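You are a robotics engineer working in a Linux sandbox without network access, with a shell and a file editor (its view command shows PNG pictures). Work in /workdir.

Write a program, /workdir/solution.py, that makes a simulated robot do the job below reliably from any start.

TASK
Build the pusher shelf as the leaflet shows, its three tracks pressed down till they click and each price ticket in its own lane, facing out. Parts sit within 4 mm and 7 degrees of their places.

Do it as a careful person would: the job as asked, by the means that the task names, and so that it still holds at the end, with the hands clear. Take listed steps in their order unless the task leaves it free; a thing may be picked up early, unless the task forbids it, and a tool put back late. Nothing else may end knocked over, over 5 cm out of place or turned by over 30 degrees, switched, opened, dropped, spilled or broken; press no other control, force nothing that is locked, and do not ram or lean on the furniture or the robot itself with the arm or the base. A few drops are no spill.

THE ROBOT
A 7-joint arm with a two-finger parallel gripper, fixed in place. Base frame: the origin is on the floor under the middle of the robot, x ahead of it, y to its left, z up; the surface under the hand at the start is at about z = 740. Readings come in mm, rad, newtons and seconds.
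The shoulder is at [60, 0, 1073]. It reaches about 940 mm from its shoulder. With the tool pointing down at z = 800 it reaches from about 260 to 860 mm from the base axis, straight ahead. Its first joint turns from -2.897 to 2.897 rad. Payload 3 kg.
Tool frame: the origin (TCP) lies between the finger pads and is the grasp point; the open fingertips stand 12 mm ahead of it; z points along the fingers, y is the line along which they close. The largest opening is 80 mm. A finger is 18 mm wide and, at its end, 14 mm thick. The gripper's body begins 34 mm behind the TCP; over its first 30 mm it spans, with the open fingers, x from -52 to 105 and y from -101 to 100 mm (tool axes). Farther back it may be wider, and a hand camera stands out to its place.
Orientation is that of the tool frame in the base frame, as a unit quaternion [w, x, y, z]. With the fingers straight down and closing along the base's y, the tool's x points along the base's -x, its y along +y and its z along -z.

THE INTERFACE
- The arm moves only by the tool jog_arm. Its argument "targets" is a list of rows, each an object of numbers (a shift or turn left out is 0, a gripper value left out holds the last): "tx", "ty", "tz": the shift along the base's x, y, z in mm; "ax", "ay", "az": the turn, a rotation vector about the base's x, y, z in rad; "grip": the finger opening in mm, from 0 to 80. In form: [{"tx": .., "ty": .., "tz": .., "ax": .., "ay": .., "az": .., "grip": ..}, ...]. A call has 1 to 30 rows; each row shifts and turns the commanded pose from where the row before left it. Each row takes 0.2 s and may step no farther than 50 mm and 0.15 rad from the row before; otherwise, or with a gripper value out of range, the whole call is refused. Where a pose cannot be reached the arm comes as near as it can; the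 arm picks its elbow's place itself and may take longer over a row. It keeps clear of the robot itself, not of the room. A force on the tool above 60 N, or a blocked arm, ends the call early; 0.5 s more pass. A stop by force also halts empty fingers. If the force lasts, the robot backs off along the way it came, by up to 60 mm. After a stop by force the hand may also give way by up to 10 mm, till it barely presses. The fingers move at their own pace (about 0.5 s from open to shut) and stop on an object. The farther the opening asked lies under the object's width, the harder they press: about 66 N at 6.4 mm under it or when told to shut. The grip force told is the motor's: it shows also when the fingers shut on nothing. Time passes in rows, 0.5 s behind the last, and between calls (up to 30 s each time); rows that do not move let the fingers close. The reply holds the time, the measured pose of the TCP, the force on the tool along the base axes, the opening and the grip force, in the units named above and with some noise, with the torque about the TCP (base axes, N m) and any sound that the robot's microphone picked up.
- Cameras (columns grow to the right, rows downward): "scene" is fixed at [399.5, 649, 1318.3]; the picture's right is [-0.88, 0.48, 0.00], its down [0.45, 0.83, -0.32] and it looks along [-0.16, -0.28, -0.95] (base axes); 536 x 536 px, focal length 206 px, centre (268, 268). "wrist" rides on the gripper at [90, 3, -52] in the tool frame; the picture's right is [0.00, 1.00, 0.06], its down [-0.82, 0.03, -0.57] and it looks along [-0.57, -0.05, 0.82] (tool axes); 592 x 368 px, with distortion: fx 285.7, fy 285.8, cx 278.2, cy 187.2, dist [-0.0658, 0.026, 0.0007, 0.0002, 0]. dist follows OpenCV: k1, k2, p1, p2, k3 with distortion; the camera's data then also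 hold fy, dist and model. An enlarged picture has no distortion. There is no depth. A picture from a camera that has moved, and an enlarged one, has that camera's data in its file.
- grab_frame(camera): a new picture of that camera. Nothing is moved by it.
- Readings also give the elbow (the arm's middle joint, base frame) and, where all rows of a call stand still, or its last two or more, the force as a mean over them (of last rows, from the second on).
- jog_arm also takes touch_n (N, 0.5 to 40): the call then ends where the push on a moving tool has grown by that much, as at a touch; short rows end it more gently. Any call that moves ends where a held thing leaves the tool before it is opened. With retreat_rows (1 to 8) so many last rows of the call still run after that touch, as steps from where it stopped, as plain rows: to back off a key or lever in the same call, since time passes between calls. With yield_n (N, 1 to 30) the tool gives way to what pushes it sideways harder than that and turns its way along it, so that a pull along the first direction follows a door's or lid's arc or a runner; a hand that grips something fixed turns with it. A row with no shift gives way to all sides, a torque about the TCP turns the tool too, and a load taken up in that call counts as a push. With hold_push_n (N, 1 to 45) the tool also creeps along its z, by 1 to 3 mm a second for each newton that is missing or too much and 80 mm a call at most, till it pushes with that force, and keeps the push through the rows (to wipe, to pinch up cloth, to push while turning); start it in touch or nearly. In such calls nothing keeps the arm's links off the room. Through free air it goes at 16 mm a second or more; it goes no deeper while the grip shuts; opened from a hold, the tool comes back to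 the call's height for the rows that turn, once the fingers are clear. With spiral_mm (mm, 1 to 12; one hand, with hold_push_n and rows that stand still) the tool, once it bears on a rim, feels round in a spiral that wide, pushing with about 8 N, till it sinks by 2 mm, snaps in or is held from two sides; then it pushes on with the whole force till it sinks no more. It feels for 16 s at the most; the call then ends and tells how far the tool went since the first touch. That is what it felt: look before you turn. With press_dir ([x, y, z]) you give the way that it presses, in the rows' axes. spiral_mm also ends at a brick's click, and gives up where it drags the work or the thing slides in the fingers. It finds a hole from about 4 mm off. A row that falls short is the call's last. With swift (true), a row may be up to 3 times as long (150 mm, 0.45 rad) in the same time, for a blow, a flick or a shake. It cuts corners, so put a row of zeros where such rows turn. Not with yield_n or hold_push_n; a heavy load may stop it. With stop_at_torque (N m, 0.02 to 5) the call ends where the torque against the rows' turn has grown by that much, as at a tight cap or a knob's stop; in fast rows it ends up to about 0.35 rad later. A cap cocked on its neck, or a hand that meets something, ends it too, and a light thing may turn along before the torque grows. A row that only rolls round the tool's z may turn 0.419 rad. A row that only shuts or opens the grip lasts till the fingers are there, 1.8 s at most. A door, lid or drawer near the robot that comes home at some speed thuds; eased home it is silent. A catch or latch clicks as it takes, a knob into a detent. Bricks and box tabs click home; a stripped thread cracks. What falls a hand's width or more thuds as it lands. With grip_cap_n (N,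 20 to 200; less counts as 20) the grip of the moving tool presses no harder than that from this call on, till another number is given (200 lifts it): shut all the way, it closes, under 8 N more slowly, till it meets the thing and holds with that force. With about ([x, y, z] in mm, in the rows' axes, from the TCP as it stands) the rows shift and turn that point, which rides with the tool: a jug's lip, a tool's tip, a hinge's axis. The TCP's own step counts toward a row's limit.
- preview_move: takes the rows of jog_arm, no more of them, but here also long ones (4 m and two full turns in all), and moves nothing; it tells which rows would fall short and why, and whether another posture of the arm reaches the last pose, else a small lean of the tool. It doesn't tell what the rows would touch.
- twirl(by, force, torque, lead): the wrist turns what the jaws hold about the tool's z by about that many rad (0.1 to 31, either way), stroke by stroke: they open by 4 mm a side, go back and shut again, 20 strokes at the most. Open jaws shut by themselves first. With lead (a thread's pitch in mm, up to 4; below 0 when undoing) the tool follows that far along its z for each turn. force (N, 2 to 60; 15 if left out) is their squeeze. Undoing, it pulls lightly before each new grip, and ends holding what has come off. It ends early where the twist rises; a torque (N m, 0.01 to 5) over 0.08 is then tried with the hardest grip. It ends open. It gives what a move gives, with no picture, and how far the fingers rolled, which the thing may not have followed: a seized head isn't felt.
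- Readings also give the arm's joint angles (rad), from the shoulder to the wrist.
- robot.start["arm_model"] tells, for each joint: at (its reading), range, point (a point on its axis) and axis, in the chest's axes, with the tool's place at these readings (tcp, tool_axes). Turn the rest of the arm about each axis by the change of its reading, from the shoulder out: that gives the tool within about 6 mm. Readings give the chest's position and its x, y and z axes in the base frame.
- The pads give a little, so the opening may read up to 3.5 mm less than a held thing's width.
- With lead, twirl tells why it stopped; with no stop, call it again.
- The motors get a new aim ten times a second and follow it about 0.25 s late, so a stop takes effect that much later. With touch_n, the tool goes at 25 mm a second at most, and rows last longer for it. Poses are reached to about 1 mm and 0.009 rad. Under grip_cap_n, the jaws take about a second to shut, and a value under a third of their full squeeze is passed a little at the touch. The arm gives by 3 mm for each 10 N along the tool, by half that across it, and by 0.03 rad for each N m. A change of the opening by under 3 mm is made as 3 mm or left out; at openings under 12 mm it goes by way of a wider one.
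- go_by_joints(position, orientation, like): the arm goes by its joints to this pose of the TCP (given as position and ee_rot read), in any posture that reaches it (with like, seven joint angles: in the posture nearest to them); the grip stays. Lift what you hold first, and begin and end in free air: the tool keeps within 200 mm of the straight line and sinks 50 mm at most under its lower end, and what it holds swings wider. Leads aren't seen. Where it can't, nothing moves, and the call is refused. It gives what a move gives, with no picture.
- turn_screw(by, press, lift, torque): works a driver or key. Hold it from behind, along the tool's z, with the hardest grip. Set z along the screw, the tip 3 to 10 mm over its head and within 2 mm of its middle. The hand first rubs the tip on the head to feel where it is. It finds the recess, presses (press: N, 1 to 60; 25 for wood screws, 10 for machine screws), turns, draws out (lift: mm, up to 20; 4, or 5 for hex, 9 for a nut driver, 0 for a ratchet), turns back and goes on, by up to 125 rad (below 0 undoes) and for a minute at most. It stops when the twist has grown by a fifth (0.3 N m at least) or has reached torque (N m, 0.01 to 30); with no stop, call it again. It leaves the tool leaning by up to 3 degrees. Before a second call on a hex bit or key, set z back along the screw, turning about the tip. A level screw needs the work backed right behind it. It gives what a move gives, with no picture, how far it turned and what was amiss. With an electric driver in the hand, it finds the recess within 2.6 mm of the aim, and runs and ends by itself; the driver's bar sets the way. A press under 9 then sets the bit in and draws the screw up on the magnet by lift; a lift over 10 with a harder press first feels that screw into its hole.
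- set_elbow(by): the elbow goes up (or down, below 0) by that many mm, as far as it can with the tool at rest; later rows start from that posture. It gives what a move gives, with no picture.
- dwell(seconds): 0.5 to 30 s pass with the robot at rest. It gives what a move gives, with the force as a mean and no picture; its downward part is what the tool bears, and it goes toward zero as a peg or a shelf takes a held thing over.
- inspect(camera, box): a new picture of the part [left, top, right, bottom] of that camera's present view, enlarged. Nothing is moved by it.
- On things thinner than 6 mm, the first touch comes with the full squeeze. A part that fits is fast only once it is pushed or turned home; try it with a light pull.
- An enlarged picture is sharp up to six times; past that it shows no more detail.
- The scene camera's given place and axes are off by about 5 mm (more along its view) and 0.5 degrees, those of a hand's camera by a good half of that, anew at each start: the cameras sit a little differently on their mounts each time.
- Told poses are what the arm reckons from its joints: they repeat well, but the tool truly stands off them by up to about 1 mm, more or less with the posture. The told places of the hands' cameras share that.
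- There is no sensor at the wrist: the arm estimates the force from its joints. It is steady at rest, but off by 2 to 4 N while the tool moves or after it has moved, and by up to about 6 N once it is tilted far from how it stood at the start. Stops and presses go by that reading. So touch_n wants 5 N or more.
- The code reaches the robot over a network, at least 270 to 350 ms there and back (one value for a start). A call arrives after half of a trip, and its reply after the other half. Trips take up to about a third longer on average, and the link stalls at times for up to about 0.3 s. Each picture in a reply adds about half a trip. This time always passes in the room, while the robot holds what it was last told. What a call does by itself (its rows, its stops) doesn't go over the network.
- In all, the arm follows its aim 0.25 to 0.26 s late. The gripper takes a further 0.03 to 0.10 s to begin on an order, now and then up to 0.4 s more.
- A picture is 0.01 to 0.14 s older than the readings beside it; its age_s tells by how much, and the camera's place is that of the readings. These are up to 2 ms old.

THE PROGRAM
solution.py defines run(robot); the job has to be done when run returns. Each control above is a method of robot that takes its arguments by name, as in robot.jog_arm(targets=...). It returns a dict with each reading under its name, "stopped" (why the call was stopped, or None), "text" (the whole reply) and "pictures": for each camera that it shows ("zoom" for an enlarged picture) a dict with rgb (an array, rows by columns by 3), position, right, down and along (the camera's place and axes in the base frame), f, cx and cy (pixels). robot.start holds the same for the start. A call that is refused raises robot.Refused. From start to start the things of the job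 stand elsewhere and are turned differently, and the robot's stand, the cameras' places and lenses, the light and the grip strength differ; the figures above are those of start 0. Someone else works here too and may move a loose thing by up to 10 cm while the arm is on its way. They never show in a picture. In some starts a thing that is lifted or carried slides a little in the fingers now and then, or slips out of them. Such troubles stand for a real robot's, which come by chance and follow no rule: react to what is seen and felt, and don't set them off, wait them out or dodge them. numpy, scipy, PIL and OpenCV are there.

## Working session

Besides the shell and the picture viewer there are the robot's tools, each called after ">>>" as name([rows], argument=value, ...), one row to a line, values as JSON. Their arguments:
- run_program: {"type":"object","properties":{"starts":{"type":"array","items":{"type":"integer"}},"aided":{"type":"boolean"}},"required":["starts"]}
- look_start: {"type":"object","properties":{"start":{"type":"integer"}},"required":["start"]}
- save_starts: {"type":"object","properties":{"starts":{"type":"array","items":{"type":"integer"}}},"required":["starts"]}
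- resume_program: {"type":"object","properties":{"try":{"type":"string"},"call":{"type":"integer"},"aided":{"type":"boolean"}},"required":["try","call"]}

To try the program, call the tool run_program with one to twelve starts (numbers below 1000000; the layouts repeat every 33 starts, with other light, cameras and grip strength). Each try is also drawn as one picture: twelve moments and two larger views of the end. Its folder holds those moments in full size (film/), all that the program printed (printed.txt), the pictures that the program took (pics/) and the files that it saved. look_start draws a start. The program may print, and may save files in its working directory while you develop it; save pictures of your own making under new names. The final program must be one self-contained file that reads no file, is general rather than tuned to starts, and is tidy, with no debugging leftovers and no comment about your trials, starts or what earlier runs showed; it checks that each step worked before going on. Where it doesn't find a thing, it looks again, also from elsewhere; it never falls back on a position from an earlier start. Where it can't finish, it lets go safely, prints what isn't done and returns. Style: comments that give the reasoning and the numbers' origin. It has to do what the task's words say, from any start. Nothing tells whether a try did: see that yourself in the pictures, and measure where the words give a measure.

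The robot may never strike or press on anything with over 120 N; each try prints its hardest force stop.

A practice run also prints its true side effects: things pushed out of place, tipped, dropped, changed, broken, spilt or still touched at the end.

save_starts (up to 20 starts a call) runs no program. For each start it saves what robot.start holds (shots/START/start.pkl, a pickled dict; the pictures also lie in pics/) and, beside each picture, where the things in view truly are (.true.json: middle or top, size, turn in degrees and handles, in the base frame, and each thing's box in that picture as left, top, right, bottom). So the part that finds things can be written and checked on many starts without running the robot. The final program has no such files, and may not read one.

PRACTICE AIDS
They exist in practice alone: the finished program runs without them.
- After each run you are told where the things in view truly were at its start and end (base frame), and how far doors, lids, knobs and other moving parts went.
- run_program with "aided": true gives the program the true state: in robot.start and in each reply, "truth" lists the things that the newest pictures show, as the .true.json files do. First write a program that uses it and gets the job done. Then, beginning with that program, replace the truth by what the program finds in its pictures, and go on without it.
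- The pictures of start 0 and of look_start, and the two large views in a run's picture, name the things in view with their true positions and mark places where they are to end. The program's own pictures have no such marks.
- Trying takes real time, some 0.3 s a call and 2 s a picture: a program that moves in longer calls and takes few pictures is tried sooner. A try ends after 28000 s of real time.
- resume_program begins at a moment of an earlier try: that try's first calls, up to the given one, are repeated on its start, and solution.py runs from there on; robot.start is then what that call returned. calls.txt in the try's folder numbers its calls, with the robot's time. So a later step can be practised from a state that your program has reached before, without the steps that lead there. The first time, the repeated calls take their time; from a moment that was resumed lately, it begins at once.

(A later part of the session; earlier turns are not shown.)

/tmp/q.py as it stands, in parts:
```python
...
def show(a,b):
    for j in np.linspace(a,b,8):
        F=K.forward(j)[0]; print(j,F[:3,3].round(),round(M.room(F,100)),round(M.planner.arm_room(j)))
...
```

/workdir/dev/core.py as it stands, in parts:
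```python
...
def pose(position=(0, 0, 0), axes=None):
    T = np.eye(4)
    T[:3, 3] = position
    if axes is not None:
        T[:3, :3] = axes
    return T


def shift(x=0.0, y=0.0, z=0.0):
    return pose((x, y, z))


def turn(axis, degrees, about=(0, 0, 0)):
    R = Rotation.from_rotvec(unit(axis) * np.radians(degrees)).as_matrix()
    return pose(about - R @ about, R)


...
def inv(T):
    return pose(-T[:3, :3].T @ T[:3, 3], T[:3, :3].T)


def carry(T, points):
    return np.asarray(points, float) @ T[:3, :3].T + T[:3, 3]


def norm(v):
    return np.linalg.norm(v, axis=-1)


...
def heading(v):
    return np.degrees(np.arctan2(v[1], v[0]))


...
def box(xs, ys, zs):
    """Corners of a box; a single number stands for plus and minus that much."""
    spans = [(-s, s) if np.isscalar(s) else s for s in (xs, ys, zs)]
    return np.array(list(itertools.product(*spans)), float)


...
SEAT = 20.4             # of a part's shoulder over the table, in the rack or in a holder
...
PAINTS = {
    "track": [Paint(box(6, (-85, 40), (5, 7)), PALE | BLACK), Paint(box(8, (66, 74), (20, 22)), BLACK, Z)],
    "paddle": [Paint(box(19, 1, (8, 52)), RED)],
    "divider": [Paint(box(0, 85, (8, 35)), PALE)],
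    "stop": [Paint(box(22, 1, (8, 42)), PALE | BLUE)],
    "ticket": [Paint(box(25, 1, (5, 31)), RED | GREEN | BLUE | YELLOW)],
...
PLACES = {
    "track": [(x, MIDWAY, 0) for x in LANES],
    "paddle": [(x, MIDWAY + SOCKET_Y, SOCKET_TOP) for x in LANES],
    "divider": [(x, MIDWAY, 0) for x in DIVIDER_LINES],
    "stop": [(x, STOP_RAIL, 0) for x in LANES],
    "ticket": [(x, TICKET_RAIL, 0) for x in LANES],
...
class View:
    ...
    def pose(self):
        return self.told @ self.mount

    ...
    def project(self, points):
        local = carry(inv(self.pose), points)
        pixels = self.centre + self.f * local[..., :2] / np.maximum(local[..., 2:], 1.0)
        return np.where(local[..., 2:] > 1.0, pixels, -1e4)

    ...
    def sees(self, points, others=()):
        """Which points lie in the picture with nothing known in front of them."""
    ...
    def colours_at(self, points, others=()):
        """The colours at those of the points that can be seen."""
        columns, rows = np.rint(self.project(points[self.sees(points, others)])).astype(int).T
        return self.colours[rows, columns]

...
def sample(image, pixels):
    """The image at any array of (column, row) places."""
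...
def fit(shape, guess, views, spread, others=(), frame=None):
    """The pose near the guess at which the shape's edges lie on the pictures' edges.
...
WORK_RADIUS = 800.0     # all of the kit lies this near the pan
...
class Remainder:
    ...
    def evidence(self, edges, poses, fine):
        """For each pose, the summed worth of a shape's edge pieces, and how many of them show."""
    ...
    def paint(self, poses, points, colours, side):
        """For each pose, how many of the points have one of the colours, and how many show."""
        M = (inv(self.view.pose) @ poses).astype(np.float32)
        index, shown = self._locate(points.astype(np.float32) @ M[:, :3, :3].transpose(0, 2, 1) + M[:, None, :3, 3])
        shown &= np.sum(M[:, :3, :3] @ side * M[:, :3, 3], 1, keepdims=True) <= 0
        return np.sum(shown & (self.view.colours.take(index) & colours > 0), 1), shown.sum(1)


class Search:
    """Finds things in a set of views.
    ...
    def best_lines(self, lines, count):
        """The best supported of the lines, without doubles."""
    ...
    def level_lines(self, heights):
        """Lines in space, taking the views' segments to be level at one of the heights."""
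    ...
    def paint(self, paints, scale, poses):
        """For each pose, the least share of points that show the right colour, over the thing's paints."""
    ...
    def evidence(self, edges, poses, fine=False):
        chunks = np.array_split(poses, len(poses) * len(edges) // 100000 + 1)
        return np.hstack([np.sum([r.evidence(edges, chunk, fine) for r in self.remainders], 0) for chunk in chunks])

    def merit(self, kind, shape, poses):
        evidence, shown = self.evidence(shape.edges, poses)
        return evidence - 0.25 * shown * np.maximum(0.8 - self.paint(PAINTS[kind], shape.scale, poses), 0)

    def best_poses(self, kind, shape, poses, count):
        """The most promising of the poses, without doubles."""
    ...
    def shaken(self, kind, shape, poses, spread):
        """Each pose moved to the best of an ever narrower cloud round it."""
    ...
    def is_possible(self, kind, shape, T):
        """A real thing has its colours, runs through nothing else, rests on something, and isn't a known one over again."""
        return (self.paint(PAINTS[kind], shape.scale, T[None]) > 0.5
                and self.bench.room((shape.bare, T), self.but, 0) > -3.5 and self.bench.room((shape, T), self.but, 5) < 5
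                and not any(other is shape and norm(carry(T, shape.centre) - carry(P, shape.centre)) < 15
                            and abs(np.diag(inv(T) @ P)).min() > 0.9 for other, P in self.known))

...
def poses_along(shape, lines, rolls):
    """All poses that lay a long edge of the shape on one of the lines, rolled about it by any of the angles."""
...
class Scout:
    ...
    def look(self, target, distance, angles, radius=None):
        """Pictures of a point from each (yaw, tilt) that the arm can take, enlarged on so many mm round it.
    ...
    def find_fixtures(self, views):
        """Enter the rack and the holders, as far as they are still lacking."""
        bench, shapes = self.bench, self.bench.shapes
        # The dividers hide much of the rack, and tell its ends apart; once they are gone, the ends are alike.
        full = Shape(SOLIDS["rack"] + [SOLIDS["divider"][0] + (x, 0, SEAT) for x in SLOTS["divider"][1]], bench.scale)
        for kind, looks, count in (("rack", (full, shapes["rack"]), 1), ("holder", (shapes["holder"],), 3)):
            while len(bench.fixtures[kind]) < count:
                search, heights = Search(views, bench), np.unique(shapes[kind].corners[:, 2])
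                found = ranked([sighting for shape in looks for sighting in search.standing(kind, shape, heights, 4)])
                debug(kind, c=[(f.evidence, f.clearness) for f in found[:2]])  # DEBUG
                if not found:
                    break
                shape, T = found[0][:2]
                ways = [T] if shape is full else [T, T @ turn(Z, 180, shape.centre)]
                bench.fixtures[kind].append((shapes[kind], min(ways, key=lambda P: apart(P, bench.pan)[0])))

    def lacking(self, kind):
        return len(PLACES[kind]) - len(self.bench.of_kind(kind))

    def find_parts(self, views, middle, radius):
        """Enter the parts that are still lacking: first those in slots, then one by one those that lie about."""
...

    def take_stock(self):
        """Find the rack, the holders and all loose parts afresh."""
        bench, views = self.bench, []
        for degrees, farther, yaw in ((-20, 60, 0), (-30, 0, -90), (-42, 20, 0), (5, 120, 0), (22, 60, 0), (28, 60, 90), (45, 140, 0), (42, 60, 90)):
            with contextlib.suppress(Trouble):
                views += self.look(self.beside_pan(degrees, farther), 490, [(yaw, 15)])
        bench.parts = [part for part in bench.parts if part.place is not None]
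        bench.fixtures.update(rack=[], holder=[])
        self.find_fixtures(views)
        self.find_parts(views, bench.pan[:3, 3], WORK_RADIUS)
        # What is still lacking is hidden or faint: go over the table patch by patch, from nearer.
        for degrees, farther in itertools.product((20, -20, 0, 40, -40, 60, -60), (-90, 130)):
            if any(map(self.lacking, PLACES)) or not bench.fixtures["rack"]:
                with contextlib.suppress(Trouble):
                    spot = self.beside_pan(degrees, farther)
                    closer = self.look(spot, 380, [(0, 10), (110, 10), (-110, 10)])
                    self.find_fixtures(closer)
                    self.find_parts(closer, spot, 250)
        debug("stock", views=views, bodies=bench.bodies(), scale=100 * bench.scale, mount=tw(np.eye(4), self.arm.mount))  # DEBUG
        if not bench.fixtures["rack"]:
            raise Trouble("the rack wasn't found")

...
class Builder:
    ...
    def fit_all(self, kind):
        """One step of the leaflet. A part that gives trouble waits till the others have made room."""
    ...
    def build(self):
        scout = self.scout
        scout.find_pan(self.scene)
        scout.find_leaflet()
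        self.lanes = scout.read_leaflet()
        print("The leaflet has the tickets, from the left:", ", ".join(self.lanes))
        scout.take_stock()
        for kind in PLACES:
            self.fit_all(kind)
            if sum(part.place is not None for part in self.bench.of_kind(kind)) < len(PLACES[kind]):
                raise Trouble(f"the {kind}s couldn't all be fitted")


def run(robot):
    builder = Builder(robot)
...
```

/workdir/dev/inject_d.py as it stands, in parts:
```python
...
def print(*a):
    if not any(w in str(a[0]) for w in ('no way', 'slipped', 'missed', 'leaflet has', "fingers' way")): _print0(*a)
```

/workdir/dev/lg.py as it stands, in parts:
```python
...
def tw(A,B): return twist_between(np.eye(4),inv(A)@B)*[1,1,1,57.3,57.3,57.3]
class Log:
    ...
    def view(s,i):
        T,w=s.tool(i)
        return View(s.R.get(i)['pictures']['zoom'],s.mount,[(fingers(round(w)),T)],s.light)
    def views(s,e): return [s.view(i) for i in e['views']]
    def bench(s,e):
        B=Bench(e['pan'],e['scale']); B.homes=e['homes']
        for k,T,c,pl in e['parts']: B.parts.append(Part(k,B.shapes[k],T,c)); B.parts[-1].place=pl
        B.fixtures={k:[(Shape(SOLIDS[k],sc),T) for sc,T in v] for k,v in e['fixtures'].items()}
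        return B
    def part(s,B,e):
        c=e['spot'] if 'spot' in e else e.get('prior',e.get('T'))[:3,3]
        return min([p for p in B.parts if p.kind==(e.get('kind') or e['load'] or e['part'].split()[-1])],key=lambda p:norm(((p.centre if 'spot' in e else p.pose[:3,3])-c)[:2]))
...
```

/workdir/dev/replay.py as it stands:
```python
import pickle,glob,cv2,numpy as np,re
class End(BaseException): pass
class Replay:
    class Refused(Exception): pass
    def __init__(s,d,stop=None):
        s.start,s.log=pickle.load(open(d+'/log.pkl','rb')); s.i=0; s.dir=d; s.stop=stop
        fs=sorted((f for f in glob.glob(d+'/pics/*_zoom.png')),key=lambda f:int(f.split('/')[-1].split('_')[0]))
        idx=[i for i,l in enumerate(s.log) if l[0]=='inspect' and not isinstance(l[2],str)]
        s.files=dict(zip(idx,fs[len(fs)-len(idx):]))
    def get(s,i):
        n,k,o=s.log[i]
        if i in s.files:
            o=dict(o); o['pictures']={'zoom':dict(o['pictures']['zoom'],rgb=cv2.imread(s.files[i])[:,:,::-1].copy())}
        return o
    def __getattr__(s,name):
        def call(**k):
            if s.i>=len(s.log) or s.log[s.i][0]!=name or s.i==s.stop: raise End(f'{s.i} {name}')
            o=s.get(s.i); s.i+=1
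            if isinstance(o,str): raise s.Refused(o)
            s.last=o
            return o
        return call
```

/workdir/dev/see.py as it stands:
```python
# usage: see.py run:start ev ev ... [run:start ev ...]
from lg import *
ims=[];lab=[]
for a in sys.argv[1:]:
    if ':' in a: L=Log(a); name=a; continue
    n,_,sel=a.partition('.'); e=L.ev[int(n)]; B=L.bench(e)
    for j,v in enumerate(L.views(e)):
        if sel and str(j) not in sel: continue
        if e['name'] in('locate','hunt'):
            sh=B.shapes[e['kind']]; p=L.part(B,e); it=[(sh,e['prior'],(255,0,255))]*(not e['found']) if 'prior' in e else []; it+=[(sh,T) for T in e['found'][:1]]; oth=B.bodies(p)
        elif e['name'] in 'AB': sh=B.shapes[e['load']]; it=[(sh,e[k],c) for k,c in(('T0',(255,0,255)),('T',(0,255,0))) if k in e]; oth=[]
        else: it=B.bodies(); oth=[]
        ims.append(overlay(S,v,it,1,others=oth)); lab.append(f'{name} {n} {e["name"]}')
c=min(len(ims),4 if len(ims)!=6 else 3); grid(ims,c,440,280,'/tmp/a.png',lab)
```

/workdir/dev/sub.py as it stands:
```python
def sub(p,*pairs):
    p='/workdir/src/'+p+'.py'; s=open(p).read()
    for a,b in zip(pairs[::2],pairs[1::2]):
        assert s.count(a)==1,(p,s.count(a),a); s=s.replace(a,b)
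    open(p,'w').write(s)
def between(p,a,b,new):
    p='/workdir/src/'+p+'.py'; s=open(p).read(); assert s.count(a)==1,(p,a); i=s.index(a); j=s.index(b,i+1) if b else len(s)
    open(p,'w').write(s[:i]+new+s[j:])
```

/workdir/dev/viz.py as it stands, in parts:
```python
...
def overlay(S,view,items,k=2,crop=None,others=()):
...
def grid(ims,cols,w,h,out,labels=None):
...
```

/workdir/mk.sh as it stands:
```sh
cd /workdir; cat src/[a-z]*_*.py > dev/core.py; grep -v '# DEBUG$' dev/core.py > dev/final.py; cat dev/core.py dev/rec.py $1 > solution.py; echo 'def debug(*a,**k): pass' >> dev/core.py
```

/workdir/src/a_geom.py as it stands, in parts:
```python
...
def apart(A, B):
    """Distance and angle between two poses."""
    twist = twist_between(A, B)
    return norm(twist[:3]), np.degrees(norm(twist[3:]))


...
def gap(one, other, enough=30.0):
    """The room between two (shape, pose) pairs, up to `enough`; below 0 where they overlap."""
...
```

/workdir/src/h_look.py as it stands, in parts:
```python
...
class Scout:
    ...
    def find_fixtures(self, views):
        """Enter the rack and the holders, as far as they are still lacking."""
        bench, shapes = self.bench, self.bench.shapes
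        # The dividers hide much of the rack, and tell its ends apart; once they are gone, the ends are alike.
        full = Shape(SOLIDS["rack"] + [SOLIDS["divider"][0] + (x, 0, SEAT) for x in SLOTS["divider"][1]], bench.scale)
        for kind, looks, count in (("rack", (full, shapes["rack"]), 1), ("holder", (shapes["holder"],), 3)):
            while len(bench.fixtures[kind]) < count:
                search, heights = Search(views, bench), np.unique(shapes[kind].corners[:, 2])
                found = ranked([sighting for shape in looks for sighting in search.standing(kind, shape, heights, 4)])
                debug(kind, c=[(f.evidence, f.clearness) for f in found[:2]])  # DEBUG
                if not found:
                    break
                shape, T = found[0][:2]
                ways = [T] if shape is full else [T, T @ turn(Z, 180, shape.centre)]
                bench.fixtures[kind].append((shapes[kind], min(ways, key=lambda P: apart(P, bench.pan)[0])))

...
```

```bash
cd /workdir; grep -E " stock" runs/019_start223/ev.txt | cut -c1-100; n=$(grep -E " stock" runs/019_start223/ev.txt | head -1 | cut -d@ -f1); python dev/see.py 19:223 $n.012; cat src/d2_search.py
```

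```text
43@126 stock scale=103 mount=[0.8 -0.9 -0.7 -0.4 -0.0 -0.1]
# ----------------------------------------------------------------------------
# Searching for a thing that may be anywhere, in any pose
# ----------------------------------------------------------------------------

WORK_RADIUS = 800.0     # all of the kit lies this near the pan
FAINT, CLEAR = 0.08, 0.17       # evidence for each piece of edge: real parts have 0.1 to 0.35, chance up to 0.16

Sighting = collections.namedtuple("Sighting", "shape pose evidence clearness")


def ranked(sightings):
    """Best first, without those that run through a better one."""
    kept = []
    for one in sorted(sightings, key=lambda sighting: -sighting.evidence):
        if all(norm(carry(one.pose, one.shape.centre) - carry(other.pose, other.shape.centre)) > 20
               and gap(one[:2], other[:2], 0) > -1.5 for other in kept):
            kept.append(one)
    return kept


class Remainder:
    """What is left of a view once the things already known are accounted for.

    Its maps tell how much an edge at a pixel speaks for a new thing: nothing where
    a known thing explains it, little where edges are so dense that one lies there
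    by chance, and less than nothing where there is none.
    """

    def __init__(self, view, known, printed):
        self.view = view
        depth = np.full(view.rgb.shape[:2], np.inf, np.float32)
        explained = np.zeros(view.edge_maps.shape, np.uint8)
        for body in [*view.screens, *printed]:
            explained[:, self._cover(depth, *body)] = 1
        for body in known:
            self._cover(depth, *body)
        self.depth = cv2.dilate(depth, np.ones((3, 3))) + 4
        for shape, T in known + [(shape.bare, T) for shape, T in known if shape.marked]:
            ends = visible_edges(shape, T, view.eye)[0][:, :2]
            for a, b in view.project(ends[self._locate(carry(inv(view.pose), ends.mean(1)))[1]]):
                for k in direction_of(b - a) + np.arange(-1, 2):
                    cv2.line(explained[k % DIRECTIONS], *np.rint([4 * a, 4 * b]).astype(int).tolist(), 1, 3, shift=2)
        self.coarse, self.fine = (np.array([self._worth(edges, size) for edges in view.edge_maps]) * (1 - 0.8 * explained)
                                  .astype(np.float32) for size in (7, 3))
        ends = view.segments
        columns, rows = np.clip(np.rint(np.linspace(ends[:, 0], ends[:, 1], 9)), 0, view.size - 1).astype(int).T
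        self.segments = ends[explained[direction_of(ends[:, 1] - ends[:, 0])[:, None], rows, columns].mean(1) < 0.7]

    def _cover(self, depth, shape, T):
        """Enter a body into the depth picture, and return the pixels that it covers."""
        view, covered = self.view, np.zeros(depth.shape, bool)
        for solid, planes in zip(shape.solids, shape.planes):
            outline = np.rint(view.project(carry(T, solid))).astype(np.int32)
            if abs(outline).max() < 9000:
                rows, columns = np.nonzero(cv2.fillConvexPoly(np.zeros(depth.shape, np.uint8), cv2.convexHull(outline), 1))
                heights = planes[:, :3] @ carry(inv(T), view.eye) + planes[:, 3]
                closing = -view.rays(np.c_[columns, rows] + 0.0) @ T[:3, :3] @ planes[:, :3].T
                hits = (np.maximum(heights, 0) / np.maximum(closing, 1e-6)).max(1)
                depth[rows, columns] = np.minimum(depth[rows, columns], hits)
                covered[rows, columns] = True
        return covered

    @staticmethod
    def _worth(edges, size):
        near = cv2.dilate(edges, cv2.getStructuringElement(cv2.MORPH_ELLIPSE, (size, size)))
        return near - 0.3 - 0.5 * cv2.blur(near, (21, 21))

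    def _locate(self, local):
        """For points in the camera's frame: the flat index of their pixel, and whether they show."""
        view, z = self.view, local[..., 2]
        zoom = view.f / np.maximum(z, 1)
        column, row = ((local[..., k] * zoom + float(view.centre[k] + 0.5)).astype(np.int32) for k in (0, 1))
        inside = (z > 1) & (column > 1) & (row > 1) & (column < view.size[0] - 2) & (row < view.size[1] - 2)
        index = (row * int(view.size[0]) + column) * inside
        return index, inside & (z < self.depth.take(index))

    def edges_at(self, local, along, maps):
        """The worth of edges at these points and directions (camera's frame), and which of them show."""
        index, shown = self._locate(local)
        direction = direction_of(along[..., :2] * local[..., 2:] - local[..., :2] * along[..., 2:])
        return maps.take(index + direction * self.depth.size) * shown, shown

    def evidence(self, edges, poses, fine):
        """For each pose, the summed worth of a shape's edge pieces, and how many of them show."""
        M = (inv(self.view.pose) @ poses).astype(np.float32)
        turns, origins = M[:, :3, :3].transpose(0, 2, 1), M[:, None, :3, 3]
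        a, b, n1, n2 = edges.astype(np.float32).transpose(1, 0, 2)
        eyes = -(origins @ M[:, :3, :3])[:, 0]
        face1, face2 = (eyes @ n.T > np.sum(a * n, 1) for n in (n1, n2))
        weight = ((face1 != face2) + np.float32(0.5) * (face1 & face2 & (np.sum(n1 * n2, 1) < 0.5))) * np.minimum(norm(b - a) / 8, 1)
        worth, shown = self.edges_at((a + b) / 2 @ turns + origins, (b - a) @ turns, self.fine if fine else self.coarse)
        return np.sum(worth * weight, 1), np.sum(shown * weight, 1)

    def paint(self, poses, points, colours, side):
        """For each pose, how many of the points have one of the colours, and how many show."""
        M = (inv(self.view.pose) @ poses).astype(np.float32)
        index, shown = self._locate(points.astype(np.float32) @ M[:, :3, :3].transpose(0, 2, 1) + M[:, None, :3, 3])
        shown &= np.sum(M[:, :3, :3] @ side * M[:, :3, 3], 1, keepdims=True) <= 0
        return np.sum(shown & (self.view.colours.take(index) & colours > 0), 1), shown.sum(1)


class Search:
    """Finds things in a set of views.

    Straight edges that nothing known explains are located in space; a shape is
    laid along them with each of its own edges; the poses that the pictures bear
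    out best are fitted.
    """

    def __init__(self, views, bench, but=None):
        self.views, self.bench, self.but = views, bench, but
        self.known = bench.bodies(but)
        self.remainders = [Remainder(view, self.known, bench.fixtures["leaflet"]) for view in views]

    def support(self, lines):
        """How well lines in space agree with all views."""
        total = 0
        for remainder in self.remainders:
            ends = carry(inv(remainder.view.pose), lines).astype(np.float32)
            points = np.linspace(ends[..., 0, :], ends[..., 1, :], 9)[1:-1]
            total = total + remainder.edges_at(points, ends[..., 1, :] - ends[..., 0, :], remainder.fine)[0].mean(0)
        return total

    def best_lines(self, lines, count):
        """The best supported of the lines, without doubles."""
        merit = self.support(lines) * np.sqrt(norm(lines[:, 1] - lines[:, 0]))
        lines, kept = lines[np.argsort(-merit)[:np.sum(merit > 0)]], []
        while len(lines) and len(kept) < count:
            kept.append(lines[0])
            along, ends = lines[0, 1] - lines[0, 0], lines - lines[0].mean(0)
            lines = lines[(norm(np.cross(ends, unit(along))).max(1) > 2.5) | (abs(ends @ unit(along)).max(1) > norm(along) / 2 + 10)]
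        return np.reshape(kept, (-1, 2, 3))

    def level_lines(self, heights):
        """Lines in space, taking the views' segments to be level at one of the heights."""
        lines = []
        for remainder, height in itertools.product(self.remainders, heights):
            eye, rays = remainder.view.eye, remainder.view.rays(remainder.segments)
            rays = rays[rays[..., 2].max(1) < -0.1]
            lines.append(eye + rays * (height - eye[2]) / rays[..., 2:])
        return np.vstack(lines)

    def free_lines(self):
        """Lines in space, from all pairs of segments that can be the same edge in two views."""
        lines = [np.zeros((0, 2, 3))]
        for one, other in itertools.combinations(self.remainders, 2):
            a, b = one.view.rays(one.segments), other.view.rays(other.segments)
            base = other.view.eye - one.view.eye
            planes_a, planes_b = unit(np.cross(a[:, 0], a[:, 1])), unit(np.cross(b[:, 0], b[:, 1]))
            # Planes that cross at under 8 degrees tell too little about the depth.
            i, j = np.nonzero(abs(planes_a @ planes_b.T) < 0.99)
            with np.errstate(divide="ignore", invalid="ignore"):
                p = a[i] * (planes_b[j] @ base)[:, None, None] / (a[i] @ planes_b[j, :, None])
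                q = base - b[j] * (planes_a[i] @ base)[:, None, None] / (b[j] @ planes_a[i, :, None])
                along, length = unit(p[:, 1] - p[:, 0]), norm(p[:, 1] - p[:, 0])
                span = ((q - p[:, :1]) @ along[..., None])[..., 0]
                shared = np.clip(span, 0, length[:, None])
                alike = np.ptp(shared, axis=1) > 0.35 * np.maximum(length, np.ptp(span, axis=1))
                lines.append((one.view.eye + p[:, :1] + shared[..., None] * along[:, None])[alike])
        lines = np.vstack(lines)
        heights = lines[..., 2] - self.bench.table
        return lines[(heights.min(1) > -3) & (heights.max(1) < 260)]     # a divider on end is the tallest

    def paint(self, paints, scale, poses):
        """For each pose, the least share of points that show the right colour, over the thing's paints."""
        shares = []
        for points, colours, side, bare in paints:
            hits, shown = np.sum([r.paint(poses, scale * points, colours, side) for r in self.remainders], 0)
            # A paint that shows from one side only has the benefit of the doubt.
            shares.append((hits / bare + (0.7 if side.any() else 0.4)) / (shown + 1))
        return np.min(shares, 0)

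    def evidence(self, edges, poses, fine=False):
        chunks = np.array_split(poses, len(poses) * len(edges) // 100000 + 1)
        return np.hstack([np.sum([r.evidence(edges, chunk, fine) for r in self.remainders], 0) for chunk in chunks])

    def merit(self, kind, shape, poses):
        evidence, shown = self.evidence(shape.edges, poses)
        return evidence - 0.25 * shown * np.maximum(0.8 - self.paint(PAINTS[kind], shape.scale, poses), 0)

    def best_poses(self, kind, shape, poses, count):
        """The most promising of the poses, without doubles."""
        poses = poses[np.argsort(-self.merit(kind, shape, poses))]
        corners = shape.corners[::3] @ poses[:, :3, :3].transpose(0, 2, 1) + poses[:, None, :3, 3]
        left, kept = np.arange(len(poses)), []
        while len(left) and len(kept) < count:
            kept.append(left[0])
            left = left[norm(corners[left] - corners[left[0]]).max(1) > 9]
        return poses[kept]

    def shaken(self, kind, shape, poses, spread):
        """Each pose moved to the best of an ever narrower cloud round it."""
        clouds = np.random.default_rng(0).normal(0, np.r_[spread[:3], np.radians(spread[3:])], (4, 30, 6))
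        clouds[:, 0] = 0
        for twists, share in zip(clouds, (1, 0.7, 0.5, 0.3)):
            cloud = poses[:, None] @ [pose(shape.centre) @ from_twist(share * t) @ pose(-shape.centre) for t in twists]
            best = self.merit(kind, shape, cloud.reshape(-1, 4, 4)).reshape(-1, len(twists)).argmax(1)
            poses = cloud[np.arange(len(poses)), best]
        return poses

    def sift(self, kind, shape, poses, spread, count):
        """Narrow many rough poses down to a few, by ever dearer tests, and fit these."""
        poses = poses[self.paint(PAINTS[kind][:1], shape.scale, poses) > 0.5]
        poses = poses[np.argsort(-self.evidence(shape.edges[::3], poses)[0])[:4000]]
        centres = poses[:, :3, :3] @ shape.centre + poses[:, :3, 3]
        poses = poses[np.all([other.distance(carry(inv(T), centres)) > 0 for other, T in self.known], 0)]
        poses = self.shaken(kind, shape, self.best_poses(kind, shape, poses, 12 * count), spread)
        return self.near(kind, shape, self.best_poses(kind, shape, poses, count), spread)

    def is_possible(self, kind, shape, T):
        """A real thing has its colours, runs through nothing else, rests on something, and isn't a known one over again."""
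        return (self.paint(PAINTS[kind], shape.scale, T[None]) > 0.5
                and self.bench.room((shape.bare, T), self.but, 0) > -3.5 and self.bench.room((shape, T), self.but, 5) < 5
                and not any(other is shape and norm(carry(T, shape.centre) - carry(P, shape.centre)) < 15
                            and abs(np.diag(inv(T) @ P)).min() > 0.9 for other, P in self.known))

    def is_steady(self, shape, T):
        """Whether a thing lies on a face or leans on something."""
        return abs(T[2, :3]).max() > 0.99 or any(gap((shape, T), other, 5) < 5 for other in self.known)

    def near(self, kind, shape, poses, spread):
        """Fit the shape from each of the poses. Gives the plausible results, best first."""
        found = []
        for guess in poses:
            T = fit(shape, guess, self.views, spread, self.known).pose
            (evidence,), (shown,) = self.evidence(shape.edges, T[None], fine=True)
            clearness = evidence / max(shown, 10)
            if clearness > FAINT and self.is_possible(kind, shape, T) and (clearness > CLEAR or self.is_steady(shape, T)):
                found.append(Sighting(shape, T, evidence, clearness))
        return ranked(found)

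    def standing(self, kind, shape, heights, count):
        """Sightings of a thing that stands on the table, with level edges at these heights."""
        lines = self.level_lines(self.bench.table + heights)
        lines = lines[(norm(lines[:, 1] - lines[:, 0]) > 60) & (norm(lines - self.bench.pan[:3, 3]).max(1) < WORK_RADIUS)]
        poses = poses_along(shape, self.best_lines(lines, 150), [0])
        poses = poses[(poses[:, 2, 2] > 0.999) & (abs(poses[:, 2, 3] - self.bench.table) < 1)]
        return self.sift(kind, shape, poses, (5, 5, 0.5, 0.05, 0.05, 1), count)

    def seated(self, kind):
        """Sightings of parts in the slots of the rack or the holders."""
        shape = self.bench.shapes[kind]
        # Plates look alike from both sides, and have some degrees of play in their holders.
        yaws, play = ((0, 180), 0.5) if SLOTS[kind][0] == "rack" else ((0,), 3)
        poses = np.reshape([leanings(kind, T @ turn(Z, yaw)) for T in self.bench.slots(kind) for yaw in yaws], (-1, 4, 4))
        return self.near(kind, shape, poses[self.paint(PAINTS[kind], shape.scale, poses) > 0.4], (2, 2, 1, 1, 0.5, play))

    def anywhere(self, kind, middle, radius):
        """Sightings of a part that lies in any way within so many mm of a point."""
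        shape, lines = self.bench.shapes[kind], self.free_lines
        lengths = norm(lines[:, 1] - lines[:, 0]) / shape.radius
        lines = lines[(lengths > 0.4) & (lengths < 2.1) & (norm(lines.mean(1) - middle) < radius)]
        poses = poses_along(shape, self.best_lines(lines, 25 + radius / 8), range(0, 360, 15))
        lowest = (poses[:, 2, :3] @ shape.corners.T).min(1) + poses[:, 2, 3] - self.bench.table
        return self.sift(kind, shape, poses[lowest > -6], shape.spread(3), 8)


def on_end(kind, T):
    return kind == "divider" and T[2, 1] > 0.5


def leanings(kind, T):
    """The poses into which a part may have sagged."""
    if on_end(kind, T):
        return [T @ turn(Z, degrees, -105 * Y) for degrees in (0, 4, -4, 8, -8)]
    return [T @ turn(SLOT_AXES[kind], degrees, -TAB / 2 * Z) for degrees in (0, LEAN, -LEAN)]


def frames_along(origins, directions, up):
    """Frames with x along the directions and z as near to `up` as can be."""
    x = unit(directions)
    y = unit(np.cross(up, x))
    frames = np.tile(np.eye(4), (len(x), 1, 1))
    frames[:, :3] = np.stack([x, y, np.cross(x, y), origins], 2)
    return frames


def poses_along(shape, lines, rolls):
    """All poses that lay a long edge of the shape on one of the lines, rolled about it by any of the angles."""
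    lines = np.vstack([lines, lines[:, ::-1]])
    frames, lengths = frames_along(lines[:, 0], lines[:, 1] - lines[:, 0], Z), norm(lines[:, 1] - lines[:, 0])
    rolled = np.array([turn(X, roll) for roll in rolls])
    poses = [np.zeros((0, 4, 4), np.float32)]
    for a, b, _, _ in (edge for solid in shape.solids for edge in hull_edges(solid)):
        edge = norm(b - a)
        back = inv(frames_along([a], [b - a], Z if abs(b - a)[2] < 0.9 * edge else X)[0])
        for frame, length in zip(frames, lengths):
            # A line may be only a piece of the edge: it can lie anywhere along it.
            if edge > 30 and max(0.25 * edge, 18) < length < edge + 14:
                slides = [shift(-slide) @ back for slide in np.linspace(0, edge - length, int(abs(edge - length) / 7) + 2)]
                poses.append(((frame @ rolled)[:, None] @ slides).reshape(-1, 4, 4).astype(np.float32))
    return np.vstack(poses)
```

View /tmp/a.png

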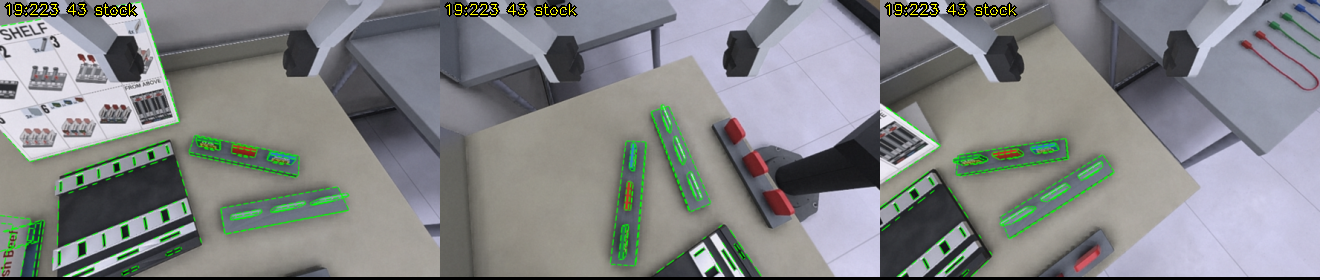

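```bash
cd /workdir; cat dev/t_stock.py; cat > /tmp/v.py <<'E'
import sys; sys.path.insert(0,'dev')
from lg import *
L=Log('19:223'); e=L.ev[43]; B=L.bench(e)
for s,T in B.fixtures['holder']: print(T[:3,3],heading(T[:,0]))
ii=[i for i in range(L.ev[13]['i'],e['i']) if L.log[i][0]=='inspect']
P=pose((456,-228,B.table))@turn(Z,79)
ims=[];lab=[]
for n,i in enumerate(ii):
    v=L.view(i)
    if v.sees(carry(P,box(100,10,10))).all() and len(ims)<5:
        pts=carry(P@shift(z=SEAT),box(19,1,(8,52)))
        print(n,i,v.colours_at(pts),sample(v.rgb,v.project(pts)).mean(0),v.colours_at(carry(P,box(44,20,(15,16)))))
        ims.append(overlay(S,v,B.fixtures['holder'],1)); lab.append(n)
v=L.view(ii[0]); ims.append(overlay(S,v,B.fixtures['holder'],1)); lab.append(0)
print(L.light)
grid(ims,3,440,280,'/tmp/a.png',lab)
E
python /tmp/v.py
```

```text
from lg import *
for d in sys.argv[1:]:
    L=Log(d); e=[e for e in L.ev if e['name']=='stock'][0]; B=L.bench(e); old=B.parts; V=L.views(e); s=Scout(Mover(L.arm(e),B))
    B.parts=[]; B.fixtures.update(rack=[],holder=[]); cl=[]; S.debug=lambda n,**k: cl.append((n.split()[-1][:4],min(c[1] for c in k['c'][:1 if n in('rack','holder') else 9]))) if k.get('c') else 0
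    s.find_fixtures(V); s.find_parts(V,B.pan[:3,3],WORK_RADIUS)
    dif=[(p.kind,np.round(m).tolist()) for p in B.parts if max(m:=min(((norm(p.centre-q.centre),angle(p.pose[:3,2],q.pose[:3,2])+(p.kind=='track')*angle(p.pose[:3,1],q.pose[:3,1])) for q in old if str(q)==str(p)),default=(999,0)))>5]
    m={}
    for k,c in cl: m[k]=min(m.get(k,1),round(float(c),2))
    rp=Search(V,L.bench(dict(e,parts=[],fixtures=dict(e['fixtures'],rack=[])))).paint(PAINTS['rack'],B.scale,B.fixtures['rack'][0][1][None]) if B.fixtures['rack'] else 0
    print(d,'lack',{k:s.lacking(k) for k in PLACES if s.lacking(k)},dif,' '.join(f'{k}{v}' for k,v in m.items()),'rackpaint',rp,flush=True)
[ 734.7 -331.   737.5] 53.44782760812638
[ 578.1 -353.8  737.7] -103.5857545943659
[788.9 776.4 736.1] 168.96046646008605
2 47 [4 4 4 4 4 4] [134.8  61.9  66.9] [2 2 2 2 2 2 2 2]
6 55 [4 4 4 4 4 4 4 4] [190.2  77.2  86.1] [2 2 2 2 2 2 2 2]
7 57 [4 4 4 4 4 4 4 4] [108.5  37.1  41. ] [2 2 2 2 2 2 2 2]
8 59 [4 4 4 4 4 4 4 4] [113.5  37.2  40.2] [2 2 4 4 2 2 2 2]
10 63 [4 4 4 4 4 4 4 4] [93.  28.8 30.4] [1 1 2 2 1 1 2 2]
[0.9 0.9 1. ]
```

View /tmp/a.png

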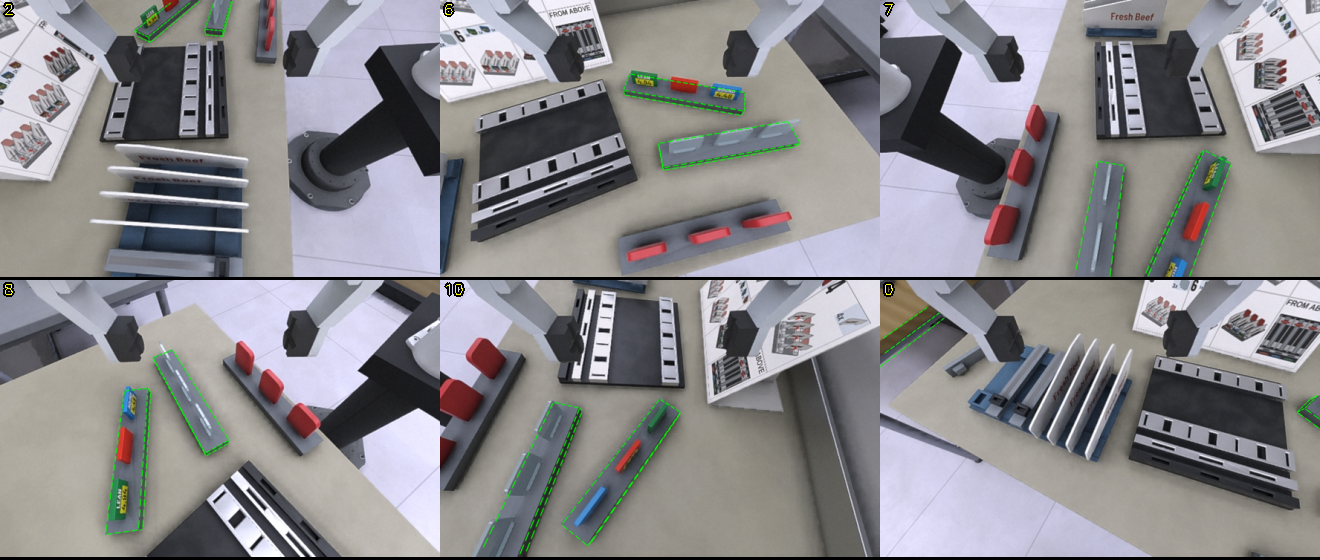

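```bash
cd /workdir; for d in runs/01[3-9]_*; do [ -f $d/ev.txt ] && grep -E "^[0-9]+@[0-9]+ (holder) " $d/ev.txt | head -4 | sed -E 's/.*c=\(\(([0-9.]+),([0-9.]+)\).*/\1\/\2/; s/.*c=\(\)/-/' | tr '\n' ' ' | sed "s/$/| /"; done; echo; cat > /tmp/v.py <<'E'
import sys; sys.path.insert(0,'dev')
from lg import *
np.set_printoptions(precision=2)
L=Log('19:223'); e=L.ev[43]; B=L.bench(L.ev[6]); V=L.views(e)
P=pose((456,-228,B.table))@turn(Z,79); sh=B.shapes['holder']
s=Search(V,B); f=fit(sh,P,V,(5,5,.5,.05,.05,1),s.known); print(f.quality,f.shown,tw(P,f.pose),s.evidence(sh.edges,f.pose[None],True),s.paint(PAINTS['holder'],B.scale,f.pose[None]),s.is_possible('holder',sh,f.pose))
for v in V: print(v.colours_at(carry(f.pose,B.scale*box(44,20,(15,16)))))
E
python /tmp/v.py
```

```text
66/0.28 55/0.26 44/0.26 | 72/0.29 68/0.29 51/0.26 | 66/0.30 52/0.27 44/0.29 | 67/0.26 66/0.25 53/0.26 | 56/0.25 37/0.19 34/0.22 | 59/0.23 59/0.22 44/0.24 | 74/0.28 60/0.25 37/0.26 | 70/0.26 51/0.23 49/0.27 | 69/0.31 64/0.30 56/0.30 | 68/0.28 65/0.29 65/0.30 | 69/0.29 52/0.29 43/0.29 | 75/0.30 61/0.26 51/0.29 77/0.31 | 70/0.30 66/0.30 52/0.31 71/0.31 | 60/0.24 42/0.18 44/0.23 54/0.21 | 59/0.23 54/0.22 44/0.23 68/0.29 | 74/0.30 62/0.26 50/0.28 75/0.30 | 70/0.30 65/0.30 51/0.31 68/0.29 | 60/0.24 46/0.20 43/0.22 | 57/0.22 57/0.23 42/0.23 | 72/0.27 60/0.25 38/0.26 | 69/0.29 52/0.28 42/0.29 | 79/0.31 61/0.29 42/0.27 81/0.31 | 85/0.31 75/0.30 65/0.30 | 66/0.25 65/0.26 55/0.27 | 70/0.27 71/0.26 44/0.27 | 70/0.26 61/0.24 45/0.26 | 67/0.29 53/0.27 45/0.28 | 71/0.29 56/0.27 55/0.22 | 69/0.26 68/0.26 50/0.27 | 64/0.28 62/0.29 49/0.28 | 70/0.27 61/0.24 57/0.27 | 72/0.30 56/0.28 41/0.30 | 64/0.28 63/0.29 51/0.26 | 72/0.27 74/0.28 63/0.29 | 65/0.26 45/0.21 38/0.25 | 65/0.28 46/0.26 - 16.54/0.27 | 
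0.7445767944360923 79.787865 [-0.36  2.61  0.47  0.    0.    0.25] [[24.07]
 [91.5 ]] [0.95] True
[]
[2 2 2 2 2 2 2 2]
[2 2]
[]
[]
[]
[]
[]
```

```bash
cd /workdir; cat > /tmp/e.py <<'E'
from sub import *
sub('h_look','''        """Enter the rack and the holders, as far as they are still lacking."""
        bench, shapes = self.bench, self.bench.shapes
''','''        """Enter the rack and the holders, as far as they are still lacking. Gives the poses of those that hardly show."""
        bench, shapes, doubtful = self.bench, self.bench.shapes, []
''','''                shape, T = found[0][:2]
''','''                shape, T, evidence, _ = found[0]
''','''key=lambda P: apart(P, bench.pan)[0])))
''','''key=lambda P: apart(P, bench.pan)[0])))
                # A holder gathers about 20 in each view that shows all of it; so may the edge of a bench, in one view.
                if kind == "holder" and evidence < 30:
                    doubtful.append(bench.fixtures[kind][-1])
        return doubtful
''','''    def take_stock(self):
''','''    def find_things(self, views, middle, radius):
        """Enter all that is still lacking. A doubtful holder is believed only if there is a part on it."""
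        bench, doubtful = self.bench, self.find_fixtures(views)
        self.find_parts(views, middle, radius)
        for body in doubtful:
            if all(gap(body, part.body, 5) >= 5 for part in bench.parts):
                bench.fixtures["holder"] = [other for other in bench.fixtures["holder"] if other is not body]

    def take_stock(self):
''','''((-20, 60, 0), (-30, 0, -90), (-42, 20, 0), (5, 120, 0), (22, 60, 0), (28, 60, 90), (45, 140, 0), (42, 60, 90)):''',
'''((-20, 60, 0), (-30, -120, 0), (-30, 0, -90), (-42, 20, 0), (5, 120, 0),
                                      (22, 60, 0), (28, 60, 90), (45, 140, 0), (42, 60, 90)):''',
'''        self.find_fixtures(views)
        self.find_parts(views, bench.pan[:3, 3], WORK_RADIUS)
''','''        # Twice, as faint things stand out better once the clear ones are accounted for.
        for _ in range(2):
            self.find_things(views, bench.pan[:3, 3], WORK_RADIUS)
''','''                    closer = self.look(spot, 380, [(0, 10), (110, 10), (-110, 10)])
                    self.find_fixtures(closer)
                    self.find_parts(closer, spot, 250)
''','''                    self.find_things(self.look(spot, 380, [(0, 10), (110, 10), (-110, 10)]), spot, 250)
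''','Gives the poses of those that hardly show.','Gives the doubtful ones.')
sub('i_build','''        for kind in PLACES:
            self.fit_all(kind)
''','''        for kind in PLACES:
            self.fit_all(kind)
            if scout.lacking(kind):
                # What lay hidden may show now that the others have been cleared away.
                scout.take_stock()
                self.fit_all(kind)
''')
E
cd dev; PYTHONPATH=. python /tmp/e.py; cd ..; sh mk.sh; sed -i 's/    s.find_fixtures(V); s.find_parts(V,B.pan\[:3,3\],WORK_RADIUS)/    for _ in range(2): s.find_things(V,B.pan[:3,3],WORK_RADIUS)/' dev/t_stock.py; python dev/t_stock.py 19:223; sed -n '/^def gap/,/^$/p' src/a_geom.py; python dev/ep.py 19
```

```text
19:223 lack {'paddle': 3} [] rack0.17 hold0.26 divi0.21 tick0.23 stop0.19 trac0.21 rackpaint [1.5]
def gap(one, other, enough=30.0):
    """The room between two (shape, pose) pairs, up to `enough`; below 0 where they overlap."""
    for (a, A), (b, B) in ((one, other), (other, one)):
        T = inv(B) @ A
        if norm(carry(T, a.centre) - b.centre) > a.radius + b.radius + max(enough, 0):
            break
        points = carry(T, a.skeleton)
        near = np.all(abs(points - b.centre) < np.ptp(b.corners, axis=0) / 2 + max(enough, 0), axis=1)
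        if near.any():
            enough = min(enough, b.distance(points[near]).min())
    return enough

== runs/019_start218
== runs/019_start219
  41[19:10>10s(0)] t-1/18 46Htra(-367,204,-4|90) 48[19:10>10s(0)] t0/18 lo0 OK
  !FORCE 61[51:0>0s(0)] t1/50 lo-1 OK
== runs/019_start220
== runs/019_start221
  52[52:1>0s(0)] t-0/52 57Hpad(160,52,1|90) 59[10:45>45s(6)] t-0/10 lo-0 OK
== runs/019_start222
  168[None] !hand has no  174[61:0>0s(2)] t1/60 lo-0 OK
== runs/019_start223
  STOCK 45[None] !hand has no  50[20:0>0s(0)] t1/19 54slid[2,0,-5,0,1,0] lo-0 OK
  72[None] DRAG90 76[12:12>12f(1) 20:38>52f(9) 29:0>0s(0)] t-0/12 83[~20:38>52f(9) 29:0>0s(0)] t-0/20 !short 91[29:0>0s(0)] t-0/29 lo1 OK
```

```bash
cd /workdir; cat > /tmp/v.py <<'E'
import sys; sys.path.insert(0,'dev')
from lg import *
np.set_printoptions(precision=1)
L=Log('19:223'); e=L.ev[43]; B=L.bench(L.ev[13]); V=L.views(e)
P=pose((456,-228,B.table))@turn(Z,79); sh=B.shapes['holder']
s=Search(V,B); P=fit(sh,P,V,(5,5,.5,.05,.05,1),s.known).pose
lines=s.level_lines(B.table+np.unique(sh.corners[:,2]))
def near(l): q=carry(inv(P),l); return q[(abs(q[...,0]).max(1)<150)&(abs(q[...,1]).max(1)<35)&(norm(q[:,1]-q[:,0])>40)].reshape(-1,6)
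print(near(lines)); lines=lines[(norm(lines[:, 1] - lines[:, 0]) > 60) & (norm(lines - B.pan[:3, 3]).max(1) < WORK_RADIUS)]
bl=s.best_lines(lines,150); print(len(lines),len(bl),near(bl))
poses=poses_along(sh,bl,[0]); poses = poses[(poses[:, 2, 2] > 0.999) & (abs(poses[:, 2, 3] - B.table) < 1)]
d=lambda ps: np.sort(norm(ps[:,:3,3]-P[:3,3]))[:3]
print(len(poses),d(poses)); bp=s.best_poses('holder',sh,poses[s.paint(PAINTS['holder'],sh.scale,poses)>.5],48); print(d(bp))
bp=s.best_poses('holder',sh,s.shaken('holder',sh,bp,(5,5,.5,.05,.05,1)),12); print(np.c_[bp[:,:2,3],s.merit('holder',sh,bp)].round().tolist(), s.merit('holder',sh,P[None]))
E
python /tmp/v.py
```

```text
[[-144.1  -22.6   -0.5  -82.4  -23.    -0.5]
 [-137.2  -25.9   16.4  -77.7  -26.3   16.4]
 [-142.6  -17.5   -0.5  141.5  -18.3   -0.5]
 [  29.7  -30.2   -0.5 -137.3  -29.9   -0.5]
 [ 144.3   34.7   -0.5  143.9  -20.2   -0.5]
 [  88.6  -32.1   -0.5   27.9  -29.7   -0.5]
 [-122.5    5.8   -0.5  -70.     5.2   -0.5]
 [  81.7    4.2   -0.5  123.2    5.4   -0.5]
 [ 144.    32.2   -0.5  144.3  -17.    -0.5]
 [ -50.1  -21.    -0.5 -103.5  -21.4   -0.5]
 [  49.7  -22.2   -0.5    4.8  -21.4   -0.5]
 [-137.1  -25.2   16.4  136.9  -26.    16.4]
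 [ -26.9   31.5   16.4   24.3   31.1   16.4]
 [-128.8   32.    16.4  -78.7   31.1   16.4]
 [  74.2   30.8   16.4  128.6   31.3   16.4]
 [ 139.6   25.1   16.4  139.3  -27.8   16.4]
 [-140.4  -25.2   16.4 -139.    26.    16.4]
 [-117.8   -2.7   16.4  -67.1   -3.3   16.4]
 [  79.2   -4.3   16.4  119.2   -3.1   16.4]
 [  24.3   31.1   16.4  -25.4   31.5   16.4]
 [ 125.8   31.2   16.4   79.8   31.1   16.4]
 [-139.4  -21.4   16.4 -139.2   25.5   16.4]
 [ 139.3   22.7   16.4  139.6  -24.7   16.4]
 [ -48.   -28.6   16.4  -99.4  -29.    16.4]
 [  48.4  -29.8   16.4    5.1  -28.9   16.4]
 [-107.5   -4.6   -0.5  -60.1   -4.5   -0.5]
 [-136.   -25.7   -0.5   24.6  -26.3   -0.5]
 [ -98.3    3.9   -0.5  -51.4    3.8   -0.5]
 [-136.    27.6   -0.5  -50.6   27.    -0.5]
 [-135.3   24.3   -0.5 -135.7  -21.9   -0.5]
 [ -48.6   15.9   -0.5 -113.3   14.8   -0.5]
 [ -96.    -5.9   -0.5  -43.8   -0.6   -0.5]
 [  25.1  -27.4   -0.5 -134.2  -27.2   -0.5]
 [-137.4  -23.6   -0.5 -137.1   25.6   -0.5]
 [-133.7   27.3   -0.5  -52.6   27.    -0.5]
 [-109.5   -6.4   16.4  -63.8   -6.2   16.4]
 [-137.   -26.7   16.4   17.8  -27.3   16.4]
 [-100.7    1.9   16.4  -55.4    1.8   16.4]
 [-137.    24.7   16.4  -54.6   24.1   16.4]
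 [-136.4   21.5   16.4 -136.7  -23.    16.4]
 [ -52.7   13.4   16.4 -115.2   12.4   16.4]
 [ -98.4   -7.6   16.4  -48.1   -2.4   16.4]
 [  18.3  -28.4   16.4 -135.3  -28.1   16.4]
 [-138.4  -24.6   16.4 -138.1   22.8   16.4]
 [-134.8   24.5   16.4  -56.6   24.1   16.4]]
490 150 [[  18.3  -28.4   16.4 -135.3  -28.1   16.4]
 [-137.1  -25.2   16.4  136.9  -26.    16.4]
 [  25.1  -27.4   -0.5 -134.2  -27.2   -0.5]
 [  29.7  -30.2   -0.5 -137.3  -29.9   -0.5]
 [-144.1  -22.6   -0.5  -82.4  -23.    -0.5]
 [-134.8   24.5   16.4  -56.6   24.1   16.4]]
8432 [2. 2. 2.]
[  4.3   4.3 301.5]
[[674.0, -22.0, 32.0], [673.0, -22.0, 32.0], [814.0, 651.0, 28.0], [816.0, 651.0, 28.0], [750.0, 657.0, 27.0], [751.0, 658.0, 27.0], [769.0, 658.0, 25.0], [790.0, 652.0, 24.0], [456.0, -228.0, 24.0], [457.0, -227.0, 24.0], [1137.0, -372.0, 24.0], [1122.0, -463.0, 24.0]] [23.6]
```

```bash
cd /workdir; sed -i 's/search.standing(kind, shape, heights, 4)\])/search.standing(kind, shape, heights, 6 * count)])/' src/h_look.py; sh mk.sh; time python dev/t_stock.py 19:223 19:222 17:137; cat dev/why.py; python dev/why.py 19:222 168; sed -n '168,200p' runs/019_start222/ev.txt | grep -E "plan|pan |TROUBLE" | cut -c1-140
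```

```text
19:223 lack {} [('paddle', [999, 0]), ('paddle', [999, 0]), ('paddle', [999, 0])] rack0.17 hold0.26 divi0.21 padd0.27 tick0.23 stop0.19 trac0.21 rackpaint [1.5]
19:222 lack {} [] rack0.11 hold0.21 divi0.17 padd0.23 tick0.2 stop0.16 trac0.18 rackpaint [1.2]
17:137 lack {} [('track', [11.0, 176.0]), ('track', [0.0, 180.0])] rack0.14 hold0.27 divi0.13 padd0.19 tick0.2 stop0.14 trac0.18 rackpaint [1.7]
from lg import *
import os
for a in sys.argv[1:]:
    if ':' in a: L=Log(a); continue
    e=L.ev[int(a)]; b=Builder(L); B=b.bench=L.bench(e); arm=L.arm(e); pl=Planner(arm,B); C=why(pl); p=L.part(B,e)
    o=[x for x in L.ev if x['name']=='order'][-1]; b.lanes=[list(TICKET_COLOURS)[c] for c in o['best'][1]]
    t=time.time(); leg=pl.next_leg(p,[Station(T,0,True) for _,T in b.goals(p)])
    print(a,p,carry(inv(B.pan),p.centre),leg and wayd(pl),dict(C),'%.1fs'%(time.time()-t))
    if not leg:
        t=time.time(); d=pl.next_drag(p); print('  drag',d and (angle(d[0][:3,2],-Z).round(),d[1]@B.pan[:3,:3]),'%.1fs'%(time.time()-t))
    elif '-q' in os.environ.get('O',''):
        for w in pl.way: print('   ',arm.kinematics.solve(w[3]),w[3][:3,3])
168 red ticket [228.  -12.4   6.9] None {'start-hand': 340, 'start-ok': 9, 'pan-fing': 100, 'start-fing': 72, 'pan-ok': 35, 'slot-hand': 92, 'pan-ik': 17, 'pan-hand': 2, 'slot-ok': 4, 'flat-fing': 592, 'flat-ik': 153, 'flat-hand': 245, 'flat-ok': 197, 'slot-fing': 8, 'flat-arm': 8} 6.0s
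  drag None 0.8s
168@486 plan part=red ticket way=None
169@486 TROUBLE what=the hand has no way to bring it to its place
174@490 plan part=blue ticket way=61:0>0s(2)
180@511 pan q=0.61 d=[0.1 -0.2 -0.0 -0.0] sweep=False
186@519 plan part=green ticket way=61:0>0s(2)
192@540 pan q=0.64 d=[0.4 -0.0 0.0 -0.1] sweep=False
198@548 plan part=red ticket way=8:1>0s(0) 61:12>12s(0)
real	1m46.375s
user	2m14.016s
sys	0m1.850s
```

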